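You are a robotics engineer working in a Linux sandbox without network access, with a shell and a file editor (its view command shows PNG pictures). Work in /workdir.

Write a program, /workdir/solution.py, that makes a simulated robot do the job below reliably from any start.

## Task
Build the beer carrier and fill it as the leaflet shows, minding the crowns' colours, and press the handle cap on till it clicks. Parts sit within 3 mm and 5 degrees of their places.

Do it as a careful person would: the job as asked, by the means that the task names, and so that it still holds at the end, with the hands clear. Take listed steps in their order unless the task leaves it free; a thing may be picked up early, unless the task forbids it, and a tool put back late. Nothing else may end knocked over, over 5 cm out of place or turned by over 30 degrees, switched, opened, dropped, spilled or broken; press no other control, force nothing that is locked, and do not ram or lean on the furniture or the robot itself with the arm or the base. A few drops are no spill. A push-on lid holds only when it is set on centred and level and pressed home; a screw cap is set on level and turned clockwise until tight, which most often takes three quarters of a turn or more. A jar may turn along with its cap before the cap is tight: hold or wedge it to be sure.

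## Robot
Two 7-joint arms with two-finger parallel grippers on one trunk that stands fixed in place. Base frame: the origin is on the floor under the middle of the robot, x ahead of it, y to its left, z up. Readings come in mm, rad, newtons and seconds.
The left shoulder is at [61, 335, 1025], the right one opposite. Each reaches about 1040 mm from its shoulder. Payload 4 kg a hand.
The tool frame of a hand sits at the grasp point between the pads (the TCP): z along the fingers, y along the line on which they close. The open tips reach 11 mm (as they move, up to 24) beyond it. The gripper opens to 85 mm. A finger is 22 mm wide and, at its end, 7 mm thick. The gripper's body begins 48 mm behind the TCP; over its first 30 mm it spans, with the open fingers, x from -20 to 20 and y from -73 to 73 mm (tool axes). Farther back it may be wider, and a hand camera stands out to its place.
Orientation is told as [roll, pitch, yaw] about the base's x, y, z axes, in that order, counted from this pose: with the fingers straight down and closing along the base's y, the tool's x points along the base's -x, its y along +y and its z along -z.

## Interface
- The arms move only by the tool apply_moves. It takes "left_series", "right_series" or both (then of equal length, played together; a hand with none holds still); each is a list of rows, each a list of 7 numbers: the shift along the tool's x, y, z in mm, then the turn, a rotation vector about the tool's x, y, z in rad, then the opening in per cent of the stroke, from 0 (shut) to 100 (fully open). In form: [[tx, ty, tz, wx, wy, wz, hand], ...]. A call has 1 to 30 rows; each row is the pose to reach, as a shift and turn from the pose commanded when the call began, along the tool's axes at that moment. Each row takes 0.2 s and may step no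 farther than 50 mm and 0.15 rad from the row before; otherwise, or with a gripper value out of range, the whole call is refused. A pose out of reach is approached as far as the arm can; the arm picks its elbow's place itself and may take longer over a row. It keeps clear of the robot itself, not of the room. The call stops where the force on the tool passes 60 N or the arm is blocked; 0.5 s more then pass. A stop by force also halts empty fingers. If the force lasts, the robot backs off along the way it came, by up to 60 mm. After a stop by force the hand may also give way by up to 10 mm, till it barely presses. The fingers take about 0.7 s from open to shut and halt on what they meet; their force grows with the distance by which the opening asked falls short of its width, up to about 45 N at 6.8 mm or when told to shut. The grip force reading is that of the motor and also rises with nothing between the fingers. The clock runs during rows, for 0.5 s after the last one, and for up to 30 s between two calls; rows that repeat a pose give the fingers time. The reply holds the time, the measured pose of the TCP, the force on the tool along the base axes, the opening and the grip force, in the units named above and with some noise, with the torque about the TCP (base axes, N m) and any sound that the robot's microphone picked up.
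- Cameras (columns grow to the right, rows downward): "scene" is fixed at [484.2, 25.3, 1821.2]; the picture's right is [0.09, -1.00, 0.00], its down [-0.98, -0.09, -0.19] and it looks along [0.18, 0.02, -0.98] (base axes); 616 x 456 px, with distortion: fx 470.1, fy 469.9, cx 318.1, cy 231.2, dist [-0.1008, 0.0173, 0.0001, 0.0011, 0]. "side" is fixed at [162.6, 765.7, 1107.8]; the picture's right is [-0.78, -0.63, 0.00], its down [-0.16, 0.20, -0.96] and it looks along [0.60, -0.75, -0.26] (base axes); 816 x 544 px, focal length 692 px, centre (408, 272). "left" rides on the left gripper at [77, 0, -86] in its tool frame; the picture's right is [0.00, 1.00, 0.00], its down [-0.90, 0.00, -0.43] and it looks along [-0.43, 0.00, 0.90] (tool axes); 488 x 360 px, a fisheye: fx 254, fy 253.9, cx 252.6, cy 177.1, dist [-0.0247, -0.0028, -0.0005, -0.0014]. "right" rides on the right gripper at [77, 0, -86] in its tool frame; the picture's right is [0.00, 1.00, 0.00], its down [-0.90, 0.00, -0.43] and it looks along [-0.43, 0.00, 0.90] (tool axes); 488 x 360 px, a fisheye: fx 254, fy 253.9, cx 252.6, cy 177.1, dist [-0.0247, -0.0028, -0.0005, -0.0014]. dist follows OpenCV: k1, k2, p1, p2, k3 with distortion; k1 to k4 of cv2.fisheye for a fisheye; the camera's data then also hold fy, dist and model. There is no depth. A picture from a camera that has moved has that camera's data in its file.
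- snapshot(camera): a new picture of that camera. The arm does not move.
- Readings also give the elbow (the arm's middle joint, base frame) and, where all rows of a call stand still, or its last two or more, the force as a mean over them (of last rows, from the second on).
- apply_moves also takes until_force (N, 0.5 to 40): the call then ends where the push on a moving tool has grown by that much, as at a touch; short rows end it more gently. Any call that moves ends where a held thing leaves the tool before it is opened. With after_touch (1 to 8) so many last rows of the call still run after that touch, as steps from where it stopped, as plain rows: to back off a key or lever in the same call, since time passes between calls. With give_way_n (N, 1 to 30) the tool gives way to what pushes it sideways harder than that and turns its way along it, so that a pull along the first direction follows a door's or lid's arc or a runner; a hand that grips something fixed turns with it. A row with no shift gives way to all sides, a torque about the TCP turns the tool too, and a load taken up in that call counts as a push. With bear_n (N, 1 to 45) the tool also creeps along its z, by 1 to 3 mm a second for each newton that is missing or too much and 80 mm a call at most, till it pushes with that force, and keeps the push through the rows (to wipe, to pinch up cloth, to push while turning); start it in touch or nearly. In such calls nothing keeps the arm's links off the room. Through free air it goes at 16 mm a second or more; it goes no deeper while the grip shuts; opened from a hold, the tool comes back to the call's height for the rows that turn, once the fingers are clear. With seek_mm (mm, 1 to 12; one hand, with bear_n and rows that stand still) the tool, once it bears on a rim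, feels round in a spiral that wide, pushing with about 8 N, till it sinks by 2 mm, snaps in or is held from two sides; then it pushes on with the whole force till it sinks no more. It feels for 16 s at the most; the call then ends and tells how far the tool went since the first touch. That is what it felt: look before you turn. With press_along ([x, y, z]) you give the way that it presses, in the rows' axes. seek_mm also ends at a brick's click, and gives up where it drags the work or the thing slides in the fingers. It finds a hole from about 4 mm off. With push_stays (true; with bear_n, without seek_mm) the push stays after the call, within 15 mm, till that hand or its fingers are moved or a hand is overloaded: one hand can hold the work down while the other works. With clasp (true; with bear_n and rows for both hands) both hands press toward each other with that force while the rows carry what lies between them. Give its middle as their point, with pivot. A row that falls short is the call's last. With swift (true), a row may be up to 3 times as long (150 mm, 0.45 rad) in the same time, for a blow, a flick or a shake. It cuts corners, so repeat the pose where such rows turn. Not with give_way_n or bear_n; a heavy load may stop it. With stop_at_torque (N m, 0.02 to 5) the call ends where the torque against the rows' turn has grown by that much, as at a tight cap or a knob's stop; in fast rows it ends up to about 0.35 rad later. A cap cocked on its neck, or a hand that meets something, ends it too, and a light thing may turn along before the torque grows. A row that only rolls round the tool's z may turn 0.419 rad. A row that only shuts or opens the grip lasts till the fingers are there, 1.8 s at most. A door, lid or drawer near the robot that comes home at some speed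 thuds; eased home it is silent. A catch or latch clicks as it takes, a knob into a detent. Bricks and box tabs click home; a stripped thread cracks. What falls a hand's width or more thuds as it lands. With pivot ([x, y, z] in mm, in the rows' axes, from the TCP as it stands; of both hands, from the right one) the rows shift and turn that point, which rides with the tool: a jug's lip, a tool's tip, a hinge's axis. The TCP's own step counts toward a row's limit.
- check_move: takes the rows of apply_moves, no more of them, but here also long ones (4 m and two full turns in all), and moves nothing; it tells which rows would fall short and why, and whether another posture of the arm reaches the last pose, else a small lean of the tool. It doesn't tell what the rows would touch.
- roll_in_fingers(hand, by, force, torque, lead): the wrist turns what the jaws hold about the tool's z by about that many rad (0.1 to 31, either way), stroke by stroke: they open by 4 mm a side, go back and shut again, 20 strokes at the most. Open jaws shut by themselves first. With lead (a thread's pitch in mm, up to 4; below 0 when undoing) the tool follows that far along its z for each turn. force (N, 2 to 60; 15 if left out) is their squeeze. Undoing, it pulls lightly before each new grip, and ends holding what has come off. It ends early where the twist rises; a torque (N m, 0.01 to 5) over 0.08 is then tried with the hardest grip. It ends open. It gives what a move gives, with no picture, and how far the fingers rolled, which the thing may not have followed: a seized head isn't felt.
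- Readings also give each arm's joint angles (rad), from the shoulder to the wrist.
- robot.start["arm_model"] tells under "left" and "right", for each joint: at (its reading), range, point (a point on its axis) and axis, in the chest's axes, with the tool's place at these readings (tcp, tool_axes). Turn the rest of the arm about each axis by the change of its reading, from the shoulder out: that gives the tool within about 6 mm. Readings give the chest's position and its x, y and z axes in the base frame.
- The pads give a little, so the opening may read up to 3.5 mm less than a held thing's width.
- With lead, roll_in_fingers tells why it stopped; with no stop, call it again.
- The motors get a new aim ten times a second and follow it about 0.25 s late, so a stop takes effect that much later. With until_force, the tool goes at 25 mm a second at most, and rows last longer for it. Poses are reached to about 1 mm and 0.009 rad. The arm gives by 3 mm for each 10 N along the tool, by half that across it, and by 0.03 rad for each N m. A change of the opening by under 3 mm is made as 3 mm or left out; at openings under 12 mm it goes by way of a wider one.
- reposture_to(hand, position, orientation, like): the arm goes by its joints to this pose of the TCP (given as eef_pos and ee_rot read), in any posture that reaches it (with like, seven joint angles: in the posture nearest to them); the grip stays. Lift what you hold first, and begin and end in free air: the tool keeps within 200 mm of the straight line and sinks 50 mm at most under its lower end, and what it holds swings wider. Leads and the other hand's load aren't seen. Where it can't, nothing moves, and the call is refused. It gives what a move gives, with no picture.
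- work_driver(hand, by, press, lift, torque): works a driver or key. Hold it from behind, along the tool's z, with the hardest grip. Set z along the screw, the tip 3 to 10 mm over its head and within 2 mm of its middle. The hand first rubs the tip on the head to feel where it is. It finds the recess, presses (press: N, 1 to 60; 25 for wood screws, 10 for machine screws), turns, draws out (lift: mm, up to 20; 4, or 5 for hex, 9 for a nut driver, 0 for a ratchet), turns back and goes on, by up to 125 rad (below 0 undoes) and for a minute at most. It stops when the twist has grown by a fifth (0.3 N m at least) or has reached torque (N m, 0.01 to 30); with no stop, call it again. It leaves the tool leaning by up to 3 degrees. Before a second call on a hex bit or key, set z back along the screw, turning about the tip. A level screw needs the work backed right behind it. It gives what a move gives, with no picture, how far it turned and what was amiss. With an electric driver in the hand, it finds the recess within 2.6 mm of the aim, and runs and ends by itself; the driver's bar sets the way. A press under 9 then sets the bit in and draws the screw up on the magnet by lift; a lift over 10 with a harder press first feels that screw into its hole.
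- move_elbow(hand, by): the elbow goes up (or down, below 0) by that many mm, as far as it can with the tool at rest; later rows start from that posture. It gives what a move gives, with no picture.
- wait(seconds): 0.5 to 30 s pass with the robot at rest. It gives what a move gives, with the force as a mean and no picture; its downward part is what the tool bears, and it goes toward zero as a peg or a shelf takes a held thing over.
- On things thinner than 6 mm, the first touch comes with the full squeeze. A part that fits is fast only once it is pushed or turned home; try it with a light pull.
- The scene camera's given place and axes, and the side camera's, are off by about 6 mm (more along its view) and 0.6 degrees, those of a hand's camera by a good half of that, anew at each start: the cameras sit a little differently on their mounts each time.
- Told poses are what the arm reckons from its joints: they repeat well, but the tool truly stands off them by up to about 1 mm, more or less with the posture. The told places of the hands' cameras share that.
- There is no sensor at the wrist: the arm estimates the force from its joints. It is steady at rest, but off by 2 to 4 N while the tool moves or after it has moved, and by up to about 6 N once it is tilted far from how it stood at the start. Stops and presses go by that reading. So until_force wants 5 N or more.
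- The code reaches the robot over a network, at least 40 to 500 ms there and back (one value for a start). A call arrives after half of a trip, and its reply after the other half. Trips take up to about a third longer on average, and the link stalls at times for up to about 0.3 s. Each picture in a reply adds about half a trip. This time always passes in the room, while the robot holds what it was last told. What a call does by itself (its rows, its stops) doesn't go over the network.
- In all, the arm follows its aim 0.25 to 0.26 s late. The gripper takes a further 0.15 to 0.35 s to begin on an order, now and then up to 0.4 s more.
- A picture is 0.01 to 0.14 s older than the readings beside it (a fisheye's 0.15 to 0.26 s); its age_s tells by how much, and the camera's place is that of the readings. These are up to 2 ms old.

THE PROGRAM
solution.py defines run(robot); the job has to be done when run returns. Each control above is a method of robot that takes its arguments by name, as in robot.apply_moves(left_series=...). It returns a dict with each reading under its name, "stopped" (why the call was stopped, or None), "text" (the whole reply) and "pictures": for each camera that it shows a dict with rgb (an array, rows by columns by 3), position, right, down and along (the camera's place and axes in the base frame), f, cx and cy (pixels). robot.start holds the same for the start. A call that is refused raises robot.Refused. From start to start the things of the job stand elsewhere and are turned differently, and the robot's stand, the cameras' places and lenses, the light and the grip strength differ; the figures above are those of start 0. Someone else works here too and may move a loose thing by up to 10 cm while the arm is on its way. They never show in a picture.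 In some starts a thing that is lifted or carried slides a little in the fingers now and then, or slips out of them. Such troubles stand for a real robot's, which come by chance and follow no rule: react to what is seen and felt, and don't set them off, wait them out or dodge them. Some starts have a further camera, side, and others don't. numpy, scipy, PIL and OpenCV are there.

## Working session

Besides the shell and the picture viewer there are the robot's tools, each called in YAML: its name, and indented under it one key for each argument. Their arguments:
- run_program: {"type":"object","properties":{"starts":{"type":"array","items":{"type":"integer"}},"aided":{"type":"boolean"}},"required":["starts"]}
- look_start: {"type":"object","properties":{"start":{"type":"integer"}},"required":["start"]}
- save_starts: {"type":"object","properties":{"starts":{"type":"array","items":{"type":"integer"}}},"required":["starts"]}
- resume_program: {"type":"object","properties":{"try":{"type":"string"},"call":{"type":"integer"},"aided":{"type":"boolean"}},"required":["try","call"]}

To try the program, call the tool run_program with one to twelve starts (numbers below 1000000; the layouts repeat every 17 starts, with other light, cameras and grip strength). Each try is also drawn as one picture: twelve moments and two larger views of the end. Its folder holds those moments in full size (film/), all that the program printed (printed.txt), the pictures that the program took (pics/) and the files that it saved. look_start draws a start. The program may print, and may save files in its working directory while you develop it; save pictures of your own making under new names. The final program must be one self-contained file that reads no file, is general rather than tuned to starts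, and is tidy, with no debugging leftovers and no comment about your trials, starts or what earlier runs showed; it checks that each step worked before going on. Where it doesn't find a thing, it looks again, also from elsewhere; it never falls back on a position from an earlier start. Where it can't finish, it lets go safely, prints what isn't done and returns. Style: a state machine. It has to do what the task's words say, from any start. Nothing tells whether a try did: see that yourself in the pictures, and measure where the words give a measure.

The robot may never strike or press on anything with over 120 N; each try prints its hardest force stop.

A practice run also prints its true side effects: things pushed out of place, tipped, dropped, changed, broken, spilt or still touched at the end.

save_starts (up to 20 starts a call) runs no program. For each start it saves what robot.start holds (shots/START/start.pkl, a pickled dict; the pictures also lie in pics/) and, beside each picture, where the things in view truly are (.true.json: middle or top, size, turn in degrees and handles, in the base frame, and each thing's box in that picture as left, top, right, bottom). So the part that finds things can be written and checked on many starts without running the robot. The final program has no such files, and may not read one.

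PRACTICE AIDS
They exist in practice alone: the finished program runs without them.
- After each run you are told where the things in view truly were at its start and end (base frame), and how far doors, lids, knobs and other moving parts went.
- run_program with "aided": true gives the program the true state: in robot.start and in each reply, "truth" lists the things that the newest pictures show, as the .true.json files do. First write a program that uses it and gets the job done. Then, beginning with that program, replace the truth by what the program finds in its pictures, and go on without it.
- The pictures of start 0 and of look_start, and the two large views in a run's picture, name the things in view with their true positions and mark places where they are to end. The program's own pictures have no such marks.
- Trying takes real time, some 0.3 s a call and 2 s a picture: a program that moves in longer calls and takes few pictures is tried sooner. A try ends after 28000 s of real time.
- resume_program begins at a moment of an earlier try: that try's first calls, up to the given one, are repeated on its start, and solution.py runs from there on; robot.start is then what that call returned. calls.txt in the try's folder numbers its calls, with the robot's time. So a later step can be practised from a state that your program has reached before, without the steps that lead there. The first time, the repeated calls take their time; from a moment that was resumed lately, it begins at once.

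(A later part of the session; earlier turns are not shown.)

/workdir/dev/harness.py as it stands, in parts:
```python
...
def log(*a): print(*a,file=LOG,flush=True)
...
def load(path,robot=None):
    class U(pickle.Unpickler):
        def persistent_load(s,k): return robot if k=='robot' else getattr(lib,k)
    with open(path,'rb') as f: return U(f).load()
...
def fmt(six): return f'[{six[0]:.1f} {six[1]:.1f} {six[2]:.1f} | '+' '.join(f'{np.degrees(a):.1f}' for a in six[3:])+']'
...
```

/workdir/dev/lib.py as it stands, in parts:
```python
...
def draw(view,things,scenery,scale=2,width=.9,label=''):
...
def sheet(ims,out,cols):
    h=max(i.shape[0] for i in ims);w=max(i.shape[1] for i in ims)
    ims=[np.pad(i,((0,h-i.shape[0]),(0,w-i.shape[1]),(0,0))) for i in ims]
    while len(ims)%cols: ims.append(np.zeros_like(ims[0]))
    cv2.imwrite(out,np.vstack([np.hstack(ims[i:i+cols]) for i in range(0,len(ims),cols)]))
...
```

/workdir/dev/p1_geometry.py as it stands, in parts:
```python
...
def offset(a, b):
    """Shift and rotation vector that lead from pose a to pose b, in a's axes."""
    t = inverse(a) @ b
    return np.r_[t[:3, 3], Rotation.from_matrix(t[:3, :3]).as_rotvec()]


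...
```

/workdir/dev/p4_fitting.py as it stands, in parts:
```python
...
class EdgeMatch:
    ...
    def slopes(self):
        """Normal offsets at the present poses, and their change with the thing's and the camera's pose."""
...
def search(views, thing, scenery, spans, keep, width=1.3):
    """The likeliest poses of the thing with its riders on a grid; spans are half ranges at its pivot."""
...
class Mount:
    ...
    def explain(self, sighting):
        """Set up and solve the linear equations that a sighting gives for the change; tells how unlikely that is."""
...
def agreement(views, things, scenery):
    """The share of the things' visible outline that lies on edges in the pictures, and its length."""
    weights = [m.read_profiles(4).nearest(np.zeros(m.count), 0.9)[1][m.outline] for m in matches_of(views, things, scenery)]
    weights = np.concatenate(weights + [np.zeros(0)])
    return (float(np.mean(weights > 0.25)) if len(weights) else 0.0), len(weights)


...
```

```bash
cd /workdir/runs/023_start101; grep -E "^==|FIT|err|TRUTH|mounts|PRINT" log.txt | cut -c1-330 | head -90; cat /workdir/dev/fv.py; cat /workdir/dev/fc.py
```

```text
== survey @0 t0 
== set_floor @12 t30 
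  FIT 0016_1 floor moved [-3.8 -0.7 -0.1 | -0.0 0.0 -0.3] 0.97/188 cpu 0.1
  err floor [-1.1 -1.4 -0. ]
  FIT 0023_2 floor moved [-0.4 -0.5 0.0 | -0.0 0.0 -0.1] 0.98/171 cpu 0.1
  err floor [-0.8 -1.8 -0. ]
== calibrate @23 t61 
  FIT 0027_3 floor moved [-4.1 -2.8 -0.1 | 0.0 0.0 0.5] 0.96/225 cpu 0.3
  err floor [3.3 1.  0.1]
  FIT 0032_4 floor moved [1.8 2.4 0.3 | -0.0 0.0 -0.2] 0.96/244 cpu 0.1
  err floor [ 2.  -2.4  0. ]
  FIT 0037_5 floor moved [-0.9 0.6 0.5 | 0.0 -0.0 0.3] 0.83/252 cpu 0.3
  err floor [ 4.1 -1.   0. ]
  FIT 0043_6 floor moved [-0.2 -1.2 0.7 | 0.1 -0.1 0.1] 0.98/212 cpu 0.1
  err floor [3.9 1.1 0.1]
  FIT 0047_7 floor moved [-1.7 0.1 0.8 | 0.1 -0.1 -0.0] 1.00/143 cpu 0.1
  err floor [ 5.5 -0.1  0.1]
  FIT 0052_8 floor moved [4.7 1.2 1.1 | 0.1 -0.1 0.1] 0.93/253 cpu 0.1
  err floor [-0.9 -1.3 -0.1]
  FIT 0057_9 floor moved [4.3 0.2 0.7 | 0.1 -0.1 0.1] 0.95/249 cpu 0.1
  err floor [-1.3 -0.7 -0.1]
  FIT 0063_10 floor moved [5.4 1.6 0.5 | 0.1 -0.1 0.1] 0.82/257 cpu 0.3
  err floor [-2.9 -2.  -0.1]
  FIT 0069_11 floor moved [5.2 0.5 0.0 | 0.1 -0.1 0.1] 0.97/204 cpu 0.3
  err floor [-3.4 -1.  -0.1]
  FIT 0073_12 floor moved [6.5 1.5 -0.1 | 0.1 -0.1 0.0] 1.00/208 cpu 0.1
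  err floor [-5.1 -2.  -0.1]
  mounts [3.1 -4.9 -4.7 | -0.3 -0.2 -0.2] [2.1 2.7 -5.0 | 0.2 -0.2 0.5] floor [600.99  14.7  740.21] rpy [-0.06  0.07 -0.02]
== read_crowns @73 t161 
  FIT 0077_13 mat moved [-3.3 0.4 -3.0 | 0.1 0.0 -0.0] 0.92/837 cpu 0.4
  TRUTH #77 locking peg at [640.0, -174.0, 772.0] off [ 4. -1.  2.] yaw -88.0 tilt 0 ; locking peg at [643.0, -226.0, 772.0] off [ 4. -1.  2.] yaw -88.0 tilt 0 ; locking peg at [645.0, -278.0, 772.0] off [ 4. -1.  2.] yaw -88.0 tilt 0 ; locking peg at [647.0, -330.0, 772.0] off [3. 0. 2.] yaw -88.0 tilt 0 ; pale beer bottle at [
== choose @77 t171 
== fetch @77 t171 peg for the far left hole
  FIT 0084_14 mat moved [4.9 0.0 4.0 | 0.0 -0.0 -0.1] 0.93/494 ; peg moved [5.2 0.1 3.9 | 0.1 -0.0 -0.1] 1.00/30 cpu 1.0
  err peg [-0.9 -0.9 -1.9]
  TRUTH #84 amber beer bottle at [736.0, -365.0, 834.0] off [-3.  0. -2.] yaw -88.0 tilt 0 ; pale beer bottle at [817.0, -182.0, 834.0] off [-4. -3. -2.] yaw -63.0 tilt 0
== carry @87 t192 peg for the far left hole
== align @89 t196 peg for the far left hole
== lower @89 t196 peg for the far left hole
== release @91 t201 peg for the far left hole
== check @93 t204 peg for the far left hole
  FIT 0096_15 peg moved [-2.3 1.7 -0.1 | -0.0 -0.0 0.3] 1.00/30 0.00/0 cpu 0.0
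  err peg [-1.8 -1.3  0.7]
== choose @96 t206 
== fetch @96 t206 peg for the near left hole
  FIT 0101_16 mat moved [-5.0 0.7 -2.7 | 0.0 -0.0 0.1] 0.93/412 ; peg moved [-5.1 0.5 -2.7 | 0.0 -0.0 0.1] 1.00/30 cpu 0.9
  err peg [ 4.2 -0.8  0.8]
  TRUTH #101 locking peg at [640.0, -174.0, 772.0] off [ 4. -1.  1.] yaw -88.0 tilt 0 ; locking peg at [645.0, -278.0, 772.0] off [ 4. -1.  1.] yaw -88.0 tilt 0 ; locking peg at [647.0, -330.0, 772.0] off [ 4. -1.  1.] yaw -88.0 tilt 0 ; pale beer bottle at [733.0, -275.0, 834.0] off [ 4. -1.  1.] yaw -113.0 tilt 0 ; pale beer b
== carry @104 t224 peg for the near left hole
== align @108 t234 peg for the near left hole
== lower @108 t234 peg for the near left hole
== release @111 t239 peg for the near left hole
== check @113 t243 peg for the near left hole
  FIT 0116_17 peg moved [0.4 0.1 0.1 | 0.0 -0.0 -0.2] 1.00/30 0.94/17 cpu 0.0
  err peg [3.5 0.2 0.4]
  TRUTH #116 locking peg at [640.0, -174.0, 772.0] off [ 4. -1.  1.] yaw -88.0 tilt 0 ; locking peg at [645.0, -278.0, 772.0] off [ 4. -1.  1.] yaw -88.0 tilt 0 ; locking peg at [770.0, 30.0, 764.0] off [4. 0. 0.] yaw -75.0 tilt 0 ; pale beer bottle at [733.0, -275.0, 834.0] off [ 4. -1.  1.] yaw -113.0 tilt 0 ; pale beer bottle
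== choose @116 t244 
== fetch @116 t244 right end panel
  FIT 0121_18 rack moved [3.6 0.8 1.7 | 0.1 -0.1 -0.0] 0.96/917 ; end panel moved [3.8 1.2 2.2 | 0.1 -0.1 0.0] 1.00/169 cpu 0.4
  err end panel [-2.  -1.7 -2. ]
  TRUTH #121 locking peg at [640.0, -174.0, 772.0] off [ 4. -1.  1.] yaw -88.0 tilt 0 ; locking peg at [645.0, -278.0, 772.0] off [ 4. -1.  1.] yaw -88.0 tilt 0 ; locking peg at [770.0, 30.0, 764.0] off [4. 0. 1.] yaw -75.0 tilt 0 ; pale beer bottle at [733.0, -275.0, 834.0] off [ 4. -1.  1.] yaw -113.0 tilt 0 ; pale beer bottle
== carry @124 t260 right end panel
== align @130 t273 right end panel
  FIT 0138_19 floor moved [2.1 0.5 0.2 | 0.1 -0.1 0.1] 0.93/211 1.00/32 ; end panel moved [-0.8 -1.2 2.1 | 0.0 -0.1 -0.0] 1.00/116 0.92/190 cpu 0.2
  err end panel [-1.7 -0.7  0.6] ; floor [-1.1 -1.2 -0.5]
  FIT 0151_20 floor moved [-7.7 -0.4 0.0 | -0.0 0.0 0.1] 0.35/139 0.96/161 ; end panel moved [-4.6 -0.1 -3.0 | -0.1 -0.5 0.4] 0.91/110 0.98/112 cpu 1.0
  err end panel [ 4.9 -0.7 -1.2] ; floor [ 6.7 -0.9 -0.5]
  TRUTH #151 carrier floor at [602.0, 14.0, 752.0] off [ 7. -1. -0.] yaw -90.0 tilt 0 ; end panel at [601.0, -129.0, 879.0] off [ 5. -1. -1.] yaw 0.0 tilt 0 ; locking peg at [640.0, -174.0, 772.0] off [ 4. -1.  1.] yaw -88.0 tilt 0 ; locking peg at [645.0, -278.0, 772.0] off [ 4. -1.  1.] yaw -88.0 tilt 0 ; locking peg at [770.0
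== slide_on @153 t316 right end panel
PRINT slide_on: the end panel does not slide home
== back_out @156 t322 right end panel
== carry @157 t326 right end panel
== align @158 t327 right end panel
  FIT 0164_21 floor moved [7.1 5.5 0.8 | 0.0 -0.0 -0.1] 0.93/217 0.68/258 ; end panel moved [4.0 0.2 1.2 | 0.1 0.4 -0.5] 1.00/115 0.93/195 cpu 0.6
  err end panel [-0.9 -0.7 -0.4] ; floor [-1.4 -0.4 -1.2]
  TRUTH #164 locking peg at [640.0, -174.0, 772.0] off [ 4. -1.  1.] yaw -88.0 tilt 0 ; locking peg at [645.0, -278.0, 772.0] off [ 4. -1.  1.] yaw -88.0 tilt 0 ; locking peg at [770.0, 30.0, 764.0] off [4. 0. 1.] yaw -75.0 tilt 0 ; pale beer bottle at [733.0, -275.0, 834.0] off [ 4. -1.  1.] yaw -113.0 tilt 0 ; pale beer bottle
  FIT 0173_22 floor moved [-7.6 0.5 -0.5 | -0.0 0.0 0.2] 0.37/139 0.94/162 ; end panel moved [-3.4 -0.2 -2.2 | -0.0 -0.9 0.5] 0.91/110 0.94/108 cpu 0.9
  err end panel [ 4.6 -0.9 -0.7] ; floor [ 6.1 -0.9 -0.7]
  TRUTH #173 carrier floor at [601.0, 20.0, 752.0] off [ 6. -1. -1.] yaw -90.0 tilt 0 ; end panel at [602.0, -123.0, 879.0] off [ 5. -1. -1.] yaw 0.0 tilt 0 ; locking peg at [640.0, -174.0, 772.0] off [ 4. -1.  1.] yaw -88.0 tilt 0 ; locking peg at [645.0, -278.0, 772.0] off [ 4. -1.  1.] yaw -88.0 tilt 0 ; locking peg at [770.0
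== slide_on @175 t350 right end panel
== release @179 t359 right end panel
== check @181 t362 right end panel
  FIT 0184_23 floor moved [5.8 5.6 0.8 | 0.0 -0.0 -0.5] 0.92/154 0.96/113 ; end panel moved [4.5 0.5 0.9 | 0.1 0.1 0.3] 0.96/169 0.83/78 cpu 0.9
  err end panel [ 0.  -1.1 -1.1] ; floor [-0.6 -0.5 -1.5]
  TRUTH #184 locking peg at [640.0, -174.0, 772.0] off [ 4. -1.  1.] yaw -88.0 tilt 0 ; locking peg at [645.0, -278.0, 772.0] off [ 4. -1.  1.] yaw -88.0 tilt 0 ; locking peg at [770.0, 30.0, 764.0] off [4. 0. 1.] yaw -75.0 tilt 0 ; pale beer bottle at [733.0, -275.0, 834.0] off [ 4. -1.  1.] yaw -113.0 tilt 0 ; pale beer bottle
PRINT check: the right end panel is 5.1 mm short of its seat
== check @184 t363 right end panel
  FIT 0193_24 floor moved [-0.0 -0.0 -0.0 | 0.1 -0.0 0.0] 0.92/154 0.97/113 0.94/198 0.87/110 ; end panel moved [-0.3 -5.0 -0.0 | 0.1 -0.0 0.8] 0.95/162 0.85/78 0.98/163 0.88/251 cpu 2.1
  err end panel [ 0.2 -1.1 -0.9] ; floor [-0.6 -0.4 -1.5]
PRINT check: the right end panel is 5.0 mm short of its seat
"""python3 fv.py run tag... : redo the fit and draw it to v/a.png"""
import sys,glob
from harness import *
ims=[]
for tag in sys.argv[2:]:
    for f in sorted(glob.glob(f'/workdir/runs/{sys.argv[1]}*/fit/{int(tag):04d}_*.pkl'))[:1]:
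        sc,views,bases,k=load(f); before=[b.pose for b in bases]; sc.calibrated=True
        try: sc.follow(views,*bases,**k)
        except Trouble as e: print(tag,e)
        print(tag,' ; '.join(f'{b.name} {fmt(offset(p@b.pivot,b.pose@b.pivot))} '+' '.join('%.2f/%d'%agreement([v],b.family,sc.things) for v in views) for b,p in zip(bases,before)))
        ims+=[draw(v,[t for b in bases for t in b.family],sc.things,2 if len(sys.argv)<5 else 1.3,label=f'{tag} {"LR"[views.index(v)%2]}') for v in views]
sheet(ims,'/workdir/v/a.png',2 if len(sys.argv)<5 else 3)
"""python3 fc.py run tag... : redo the fit and draw crops round the held part"""
import sys,glob
from harness import *
ims=[]
for tag in sys.argv[2:]:
    f=sorted(glob.glob(f'/workdir/runs/{sys.argv[1]}*/fit/{int(tag):04d}_*.pkl'))[0]
    sc,views,bases,k=load(f); before=[b.pose for b in bases]; sc.calibrated=True
    try: sc.follow(views,*bases,**k)
    except Trouble as e: print(tag,e)
    print(tag,' ; '.join(f'{b.name} {fmt(offset(p@b.pivot,b.pose@b.pivot))} '+' '.join('%.2f/%d'%agreement([v],b.family,sc.things) for v in views) for b,p in zip(bases,before)))
    b=bases[-1]
    for v in views:
        px=v.project(apply(b.pose,b.solid.skin[:,:3])); px=px[v.shows(px)]
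        if not len(px): continue
        c=(px.min(0)+px.max(0))/2; r=max((px.max(0)-px.min(0)).max()/2+25,55); s=min(480/(2*r),5)
        im=np.pad(draw(v,[t for b_ in bases for t in b_.family],sc.things,s),((500,500),(500,500),(0,0))); x,y=(c*s+500).astype(int)
        im=im[y-240:y+240,x-240:x+240].copy(); cv2.putText(im,f'{tag} {"LR"[views.index(v)%2]}',(5,18),0,.6,(0,255,255),2); ims.append(im)
sheet(ims,'/workdir/v/a.png',4)
```

```bash
cd /workdir/dev; cat p2_solids.py | sed -n 150,265p; cat p1_geometry.py | sed -n 70,156p; cat lib.py
```

```text
class Solid:
    """A union of shapes; crisp tells from their points which edges show well in pictures."""

    def __init__(self, shapes, spacing=4.0, crisp=None):
        self.shapes, self.spacing, self.crisp = shapes, spacing, crisp
        corners = np.vstack([shape.box @ shape.axes.T for shape in shapes])
        self.box = np.array([corners.min(0), corners.max(0)])
        self.centre, self.half = self.box.mean(0), (self.box[1] - self.box[0]) / 2

    def edges(self):
        """Edge samples, without the seams where two shapes join."""
        kept = []
        for shape in self.shapes:
            rows = shape.edges(self.spacing)
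            for other in self.shapes:
                for sense in (1, -1) if other is not shape else ():
                    rows = rows[other.distance(rows[:, :3] + 0.2 * sense * (rows[:, 6:9] - rows[:, 9:12])) > -0.1]
            kept.append(rows)
        rows = np.vstack(kept)
        return rows if self.crisp is None else rows[self.crisp(*rows[:, :3].T)]

    def skin(self):
        """A few points, as balls without size, that stand for the solid where it is carried."""
        points = np.vstack([shape.edges(10.0)[:, :3] for shape in self.shapes])
        points = points[np.unique(np.floor(points / 9), axis=0, return_index=True)[1]]
        return np.c_[points, np.zeros(len(points))]

    def standing(self, stance):
        """The pose in which the solid, turned by a stance, stands on the origin."""
        x, y, _ = apply(stance, self.centre)
        return shift(-x, -y, -apply(stance, self.skin[:, :3])[:, 2].min()) @ stance

    def distance(self, points):
        return np.min([shape.distance(points) for shape in self.shapes], 0)

    def blocks(self, points, eye):
        _, enter, leave = through_box(self.box, points, eye)
        hit = leave > enter
        if hit.any():
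            hit[hit] = np.any([shape.blocks(points[hit], eye) for shape in self.shapes], 0)
        return hit


class Thing:
    """A solid at a pose, and where it is expected: within its play of a seat on its anchor."""

    def __init__(self, name, solid, place=None):
        self.name, self.solid, self.pose = name, solid, np.eye(4) if place is None else place
        self.anchor, self.riders, self.hints = None, [], []
        self.seat, self.play, self.pivot = self.pose, np.zeros(6), np.eye(4)

    def rest_on(self, anchor, seat, play, pivot=np.eye(4)):
        """Without an anchor the seat is in the base frame; the play holds along and about the pivot's axes."""
        if self.anchor is not None:
            self.anchor.riders.remove(self)
        self.anchor, self.seat, self.play, self.pivot = anchor, seat, np.array(play, float), pivot
        if anchor is not None:
            anchor.riders.append(self)
        return self

    @property
    def expected(self):
        return self.seat if self.anchor is None else self.anchor.pose @ self.seat

    @property
    def centre(self):
        return apply(self.pose, self.solid.centre)

    @property
    def family(self):
        return [self] + [thing for rider in self.riders for thing in rider.family]

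    def move_to(self, place):
        change = place @ inverse(self.pose)
        for thing in self.family:
            moved = change @ thing.pose
            thing.pose = pose(moved[:3, 3], Rotation.from_matrix(moved[:3, :3]).as_matrix())

    def put(self, place):
        """Move it to a place and expect it there from now on, with its riders in their seats."""
        self.move_to(place)
        for rider in self.family[1:]:
            rider.pose = rider.expected
        self.seat = self.pose if self.anchor is None else inverse(self.anchor.pose) @ self.pose

    def blocks(self, points, eye):
        back = inverse(self.pose)
        return self.solid.blocks(apply(back, points), apply(back, eye))

    def clearance(self, balls, within=30.0):
        """The least gap to any of the balls (rows of centre and radius), told up to a limit."""
        local = apply(inverse(self.pose), balls[:, :3])
        box = self.solid.box
        rough = np.linalg.norm(np.maximum(np.maximum(box[0] - local, local - box[1]), 0), axis=1) - balls[:, 3]
        near = rough < within
        return min(within, (self.solid.distance(local[near]) - balls[near, 3]).min()) if near.any() else within


def rectangle(u0, u1, v0, v1):
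    return [(u0, v0), (u1, v0), (u1, v1), (u0, v1)]


def circle(radius, u=0.0, v=0.0, corners=32):
    angles = np.arange(corners) * 2 * np.pi / corners
    return np.c_[u + radius * np.cos(angles), v + radius * np.sin(angles)]


def mirrored(half):
    return list(half) + [(-u, v) for u, v in reversed(half) if u != 0]


def block(x0, x1, y0, y1, z0, z1):
    return Prism(rectangle(x0, x1, y0, y1), z0, z1)

def unit(v):
    return v / np.maximum(np.linalg.norm(v, axis=-1, keepdims=True), 1e-9)


def hand_pose(position, azimuth, tilt):
    """Fingers down, then tilted towards the azimuth; the camera rides on the upper side."""
    return upright(position, azimuth) @ turn("y", -tilt) @ turn("x", 180)


def looking(target, distance, azimuth, tilt, above=12.0):
    """The hand's pose from which its camera has the target so many degrees above the picture's middle."""
    hand = hand_pose((0, 0, 0), azimuth, tilt)
    sight = (hand @ turn("y", above - EYE_SLANT))[:3, 2]
    return shift(*(np.asarray(target) - distance * sight - apply(hand, EYE))) @ hand


class View:
    """A picture and the camera that took it."""

    def __init__(self, picture, mount=None):
        axes = np.array([picture["right"], picture["down"], picture["along"]], float).T
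        self.told = pose(picture["position"], Rotation.from_matrix(axes).as_matrix())
        self.mount = mount
        self.pose = self.mounted
        self.focal = np.array([picture["f"], picture.get("fy", picture["f"])], float)
        self.centre = np.array([picture["cx"], picture["cy"]], float)
        self.fisheye = picture.get("model") == "fisheye"
        self.dist = np.r_[np.asarray(picture.get("dist", []), float), np.zeros(5)][:5]
        self.image = np.asarray(picture["rgb"], np.float32)
        self.linear = (self.image / 255) ** GAMMA
        self.hands = []

    @property
    def mounted(self):
        return self.told if self.mount is None else self.told @ self.mount.pose

    def pixels(self, local):
        """Pixels of points given in the camera's own axes."""
        k = self.dist
        if self.fisheye:
            r = np.hypot(local[..., 0], local[..., 1]) + 1e-9
            a = np.minimum(np.arctan2(r, local[..., 2]), 1.45)
            a2 = a * a
            bent = a * (1 + a2 * (k[0] + a2 * (k[1] + a2 * (k[2] + a2 * k[3]))))
            flat = local[..., :2] * (bent / r)[..., None]
        else:
            depth = np.maximum(local[..., 2], 1.0)
            x, y = np.clip(local[..., 0] / depth, -1.5, 1.5), np.clip(local[..., 1] / depth, -1.5, 1.5)
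            r2 = x * x + y * y
            gain = 1 + r2 * (k[0] + r2 * (k[1] + r2 * k[4]))
            flat = np.stack([x * gain + 2 * k[2] * x * y + k[3] * (r2 + 2 * x * x),
                             y * gain + 2 * k[3] * x * y + k[2] * (r2 + 2 * y * y)], -1)
        return flat * self.focal + self.centre

    def project(self, points):
        return self.pixels(apply(inverse(self.pose), points))

    def ridges(self):
        """For each of eight directions, how much each pixel looks like lying near an edge that runs so."""
        soft = cv2.GaussianBlur(self.image, (0, 0), 1.0)
        gain = np.sqrt(130 / (soft.mean(-1) + 30)) / 8
        across, down = cv2.Sobel(soft, cv2.CV_32F, 1, 0), cv2.Sobel(soft, cv2.CV_32F, 0, 1)
        sizes = [gain * np.linalg.norm(down * math.cos(a) - across * math.sin(a), axis=-1)
                 for a in np.arange(8) * math.pi / 8]
        maps = []
        for i, size in enumerate(sizes):
            clean = np.maximum(size - sizes[i - 4], 0)
            near = cv2.GaussianBlur(cv2.dilate(clean ** 2 / (clean ** 2 + 7.0 ** 2), np.ones((3, 3))), (0, 0), 1.5)
            maps.append(near - 0.6 * cv2.GaussianBlur(near, (0, 0), 10))
        return np.array(maps)

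    def shows(self, pixels, margin=3.0):
        height, width = self.image.shape[:2]
        inside = ((pixels >= margin) & (pixels <= np.array([width, height]) - 1 - margin)).all(-1)
        if self.fisheye:
            inside &= np.linalg.norm((pixels - self.centre) / self.focal, axis=-1) < 1.02
        return inside

    def light(self, pixels):
        """The picture in linear light, sampled at a two-dimensional array of pixels."""
        grid = pixels.astype(np.float32)
        return cv2.remap(self.linear, grid[..., 0], grid[..., 1], cv2.INTER_CUBIC, borderMode=cv2.BORDER_REPLICATE)

    def colours(self, pixels):
        return 255 * np.maximum(self.light(pixels), 0) ** (1 / GAMMA)
import glob,os
_d=os.path.dirname(os.path.abspath(__file__))
for _f in sorted(glob.glob(_d+'/p[0-9]_*.py')):
    exec(compile(open(_f).read(),_f,'exec'))
import pickle,json
np.set_printoptions(precision=2,suppress=True,linewidth=170)
def toolpose(st,n): return pose(st[n+'_eef_pos'],Rotation.from_euler('xyz',st[n+'_ee_rot']).as_matrix()@TOOL_AT_REST)
def logview(d,mounts=None):
    v=View(d['cam'],d,None if mounts is None else mounts.get(d['cam']))
    v.hands=[Thing(n,gripper_solid(round(d["state"][n+"_finger_gap"])),toolpose(d['state'],n)) for n in('left','right')]
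    return v
def pngview(path,mounts=None):
    d=json.load(open(path[:-4]+'.json')); d['rgb']=cv2.imread(path)[...,::-1].copy()
    n=path[:-4].split('_')[-1]; v=View(d,None if mounts is None else mounts.get(n)); v.name=n
    if n in('left','right'):
        M=pose([77,0,-86],Rotation.from_matrix(np.array([[0,1,0],[-.9023,0,-.431],[-.431,0,.9023]]).T).as_matrix())
        v.hands=[Thing(n,gripper_solid(85,2.5),v.told@inverse(M))]
    return v
def draw(view,things,scenery,scale=2,width=.9,label=''):
    im=cv2.resize(np.clip(view.image,0,255).astype(np.uint8)[...,::-1],None,fx=scale,fy=scale,interpolation=cv2.INTER_CUBIC)
    for m in matches_of([view],things,scenery):
        m.read_profiles(4)
        miss,w=m.nearest(np.zeros(m.count),width)
        for p,ww,o in zip(m.pixels,w,m.outline):
            c=tuple(int(round(x*8)) for x in (p+.5)*scale-.5)
            cv2.circle(im,c,8,((255,0,0) if o else (255,255,0)) if ww>.25 else ((0,0,255) if o else (255,0,255)),-1,cv2.LINE_AA,3)
    cv2.putText(im,label,(5,18),0,.6,(0,255,255),2)
    return im
def sheet(ims,out,cols):
    h=max(i.shape[0] for i in ims);w=max(i.shape[1] for i in ims)
    ims=[np.pad(i,((0,h-i.shape[0]),(0,w-i.shape[1]),(0,0))) for i in ims]
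    while len(ims)%cols: ims.append(np.zeros_like(ims[0]))
    cv2.imwrite(out,np.vstack([np.hstack(ims[i:i+cols]) for i in range(0,len(ims),cols)]))
def show(t): 
    return f"{t[:3,3]} rpy {Rotation.from_matrix(t[:3,:3]).as_euler('xyz',degrees=True)}"
def ortho(view,T,xr,yr,ppm=5,grid=10,plane='xz',at=0):
    xs=np.arange(xr[0],xr[1],1/ppm); ys=np.arange(yr[1],yr[0],-1/ppm)
    X,Y=np.meshgrid(xs,ys); Z=X*0+at
    P=np.stack({'xz':[X,Z,Y],'xy':[X,Y,Z],'yz':[Z,X,Y]}[plane],-1)
    im=np.ascontiguousarray(np.clip(view.colours(view.project(apply(T,P))),0,255).astype(np.uint8)[...,::-1])
    if grid:
        for x in np.arange(np.ceil(xr[0]/grid)*grid,xr[1],grid):
            for y in np.arange(np.ceil(yr[0]/grid)*grid,yr[1],grid):
                c=(int(round((x-xr[0])*ppm)),int(round((yr[1]-y)*ppm)))
                cv2.circle(im,c,1,(255,255,0) if x*y else (0,0,255),-1)
            cv2.putText(im,str(int(x)),(int((x-xr[0])*ppm)-10,12),0,.35,(0,255,255),1)
        for y in np.arange(np.ceil(yr[0]/grid)*grid,yr[1],grid): cv2.putText(im,str(int(y)),(0,int((yr[1]-y)*ppm)+4),0,.35,(0,255,255),1)
    return im
def why(arm,ways,gap=None,spare=(),margin=2.0,top=12):
    things=arm.obstacles(spare); hand=gripper_balls(round(arm.gap if gap is None else gap)); out=[]
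    for i,(c,poses) in enumerate(ways):
        if not all(arm.kinematics.spans(t) for t in poses): out.append(f'{i}:span'); continue
        path=np.array([poses[0]]+stations(poses,12.)); b=placed(hand,path)
        r,n=min((t.clearance(b),t.name) for t in things)
        if r<margin: out.append(f'{i}:hand-{n} {r:.1f}'); continue
        qs=arm.kinematics.postures(poses[0])[0]; best=None
        for q in qs:
            p=arm.follow(q,path)
            if p is None: continue
            b=arm.balls(p,gap,path); r2,n2=min([(t.clearance(b),t.name) for t in things]+[(arm.apart(b,arm.other.posture),'other')])
            if best is None or r2>best[0]: best=(r2,n2)
        out.append(f'{i}:ik({len(qs)})' if best is None else f'{i}:OK {best[0]:.0f} {best[1]}' if best[0]>=margin else f'{i}:arm-{best[1]} {best[0]:.0f}')
    if len(out)>top: out=[o for o in out if 'OK' in o][:top]+[o for o in out if 'OK' not in o and 'span' not in o][:top]
    return ' | '.join(out)
```

```bash
cd /workdir/dev; cat > c1.py <<'E'
"""look at a run's calibration: python c1.py run"""
from harness import *
import glob
run=glob.glob(f'/workdir/runs/{sys.argv[1]}*')[0]
L=open(run+'/log.txt').read()
import re
a=int(re.search(r'== calibrate @(\d+)',L)[1]); b=int(re.search(r'== read_crowns @(\d+)',L)[1])
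fs=[f for f in sorted(glob.glob(run+'/fit/[0-9]*.pkl')) if a<int(f.split('/')[-1][:4])<=b]
job=load(f'{run}/ck/{b:04d}.pkl'); sc=job.scene
views=[]
for i,f in enumerate(fs):
    s,v,bases,k=load(f); v=v[0]; v.mount=(job.rig.right if i<5 else job.rig.left).mount; v.pose=v.mounted; views.append(v); tr=s.truth
print([t for t in tr if 'floor' in t['name']])
for arm in job.rig.arms:
    m=arm.mount; print(arm.name,fmt(offset(np.eye(4),m.pose)),len(m.sightings))
    for s in m.sightings: print('   ',np.round(s,1).ravel())
    keep=m.pose; print('  strips alone',m.explain(np.median(m.sightings,0)),fmt(offset(np.eye(4),m.pose))); m.pose=keep
    print('  strip residual',np.round(m.misses-m.slopes@offset(np.eye(4),m.pose),1))
for v in views: print(['%.2f/%d'%agreement([v],b.family,sc.things) for b in sc.bases])
sheet([draw(v,sc.things,sc.things,1.3) for v in views],'/workdir/v/a.png',3)
E
OMP_NUM_THREADS=1 python c1.py 023
```

```text
[{'name': 'carrier floor', 'centre': [602.0, 14.0, 752.0], 'size': [264.0, 126.0, 24.0], 'yaw': -90.0, 'tilt': 0, 'foot_top_z': [740.0, 764.0]}]
left [3.1 -4.9 -4.7 | -0.3 -0.2 -0.2] 7
    [ 39.7  34.4  79.5 -46.   34.2  80.1]
    [ 39.7  34.4  79.5 -46.   34.2  80.1]
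    [ 39.7  34.4  79.5 -46.   34.2  80.1]
    [ 39.7  34.4  79.5 -45.9  34.2  80.1]
    [ 39.7  34.4  79.5 -46.   34.2  80.1]
    [ 39.7  34.4  79.4 -46.   34.2  80.1]
    [ 39.7  34.4  79.5 -46.   34.2  80.1]
  strips alone 4.597662634281504 [2.7 -4.5 -5.2 | 0.1 -0.1 -0.3]
  strip residual [-1.   1.6  0.8  0.9  0.6  0.6  0.8 -0.8 -0.1 -1.  -0.2 -0.5]
right [2.1 2.7 -5.0 | 0.2 -0.2 0.5] 7
    [ 46.2  32.7  87.1 -48.   33.1  86.3]
    [ 46.2  32.8  87.  -48.   33.2  86.2]
    [ 46.2  32.7  87.1 -48.   33.1  86.4]
    [ 46.2  32.8  87.  -48.   33.2  86.2]
    [ 46.2  32.8  87.  -48.   33.2  86.2]
    [ 46.2  32.8  87.  -48.   33.2  86.2]
    [ 46.2  32.8  87.  -48.   33.2  86.2]
  strips alone 2.6899430768436132 [1.3 2.3 -4.7 | -0.1 0.2 0.3]
  strip residual [-0.7 -0.9  0.8 -0.7  0.6 -1.5 -0.4  0.2  0.1  0.7  0.6  0.2]
['0.27/223', '0.75/252', '0.00/0']
['0.30/247', '0.49/178', '0.45/179']
['0.50/253', '0.34/230', '0.46/351']
['0.19/216', '0.31/213', '0.64/50']
['0.33/137', '0.66/270', '0.68/1033']
['0.43/254', '0.00/0', '0.90/517']
['0.75/248', '0.97/196', '0.75/132']
['0.30/256', '0.62/229', '0.52/359']
['0.22/208', '0.54/137', '0.44/297']
['0.17/220', '0.60/1082', '0.54/446']
```

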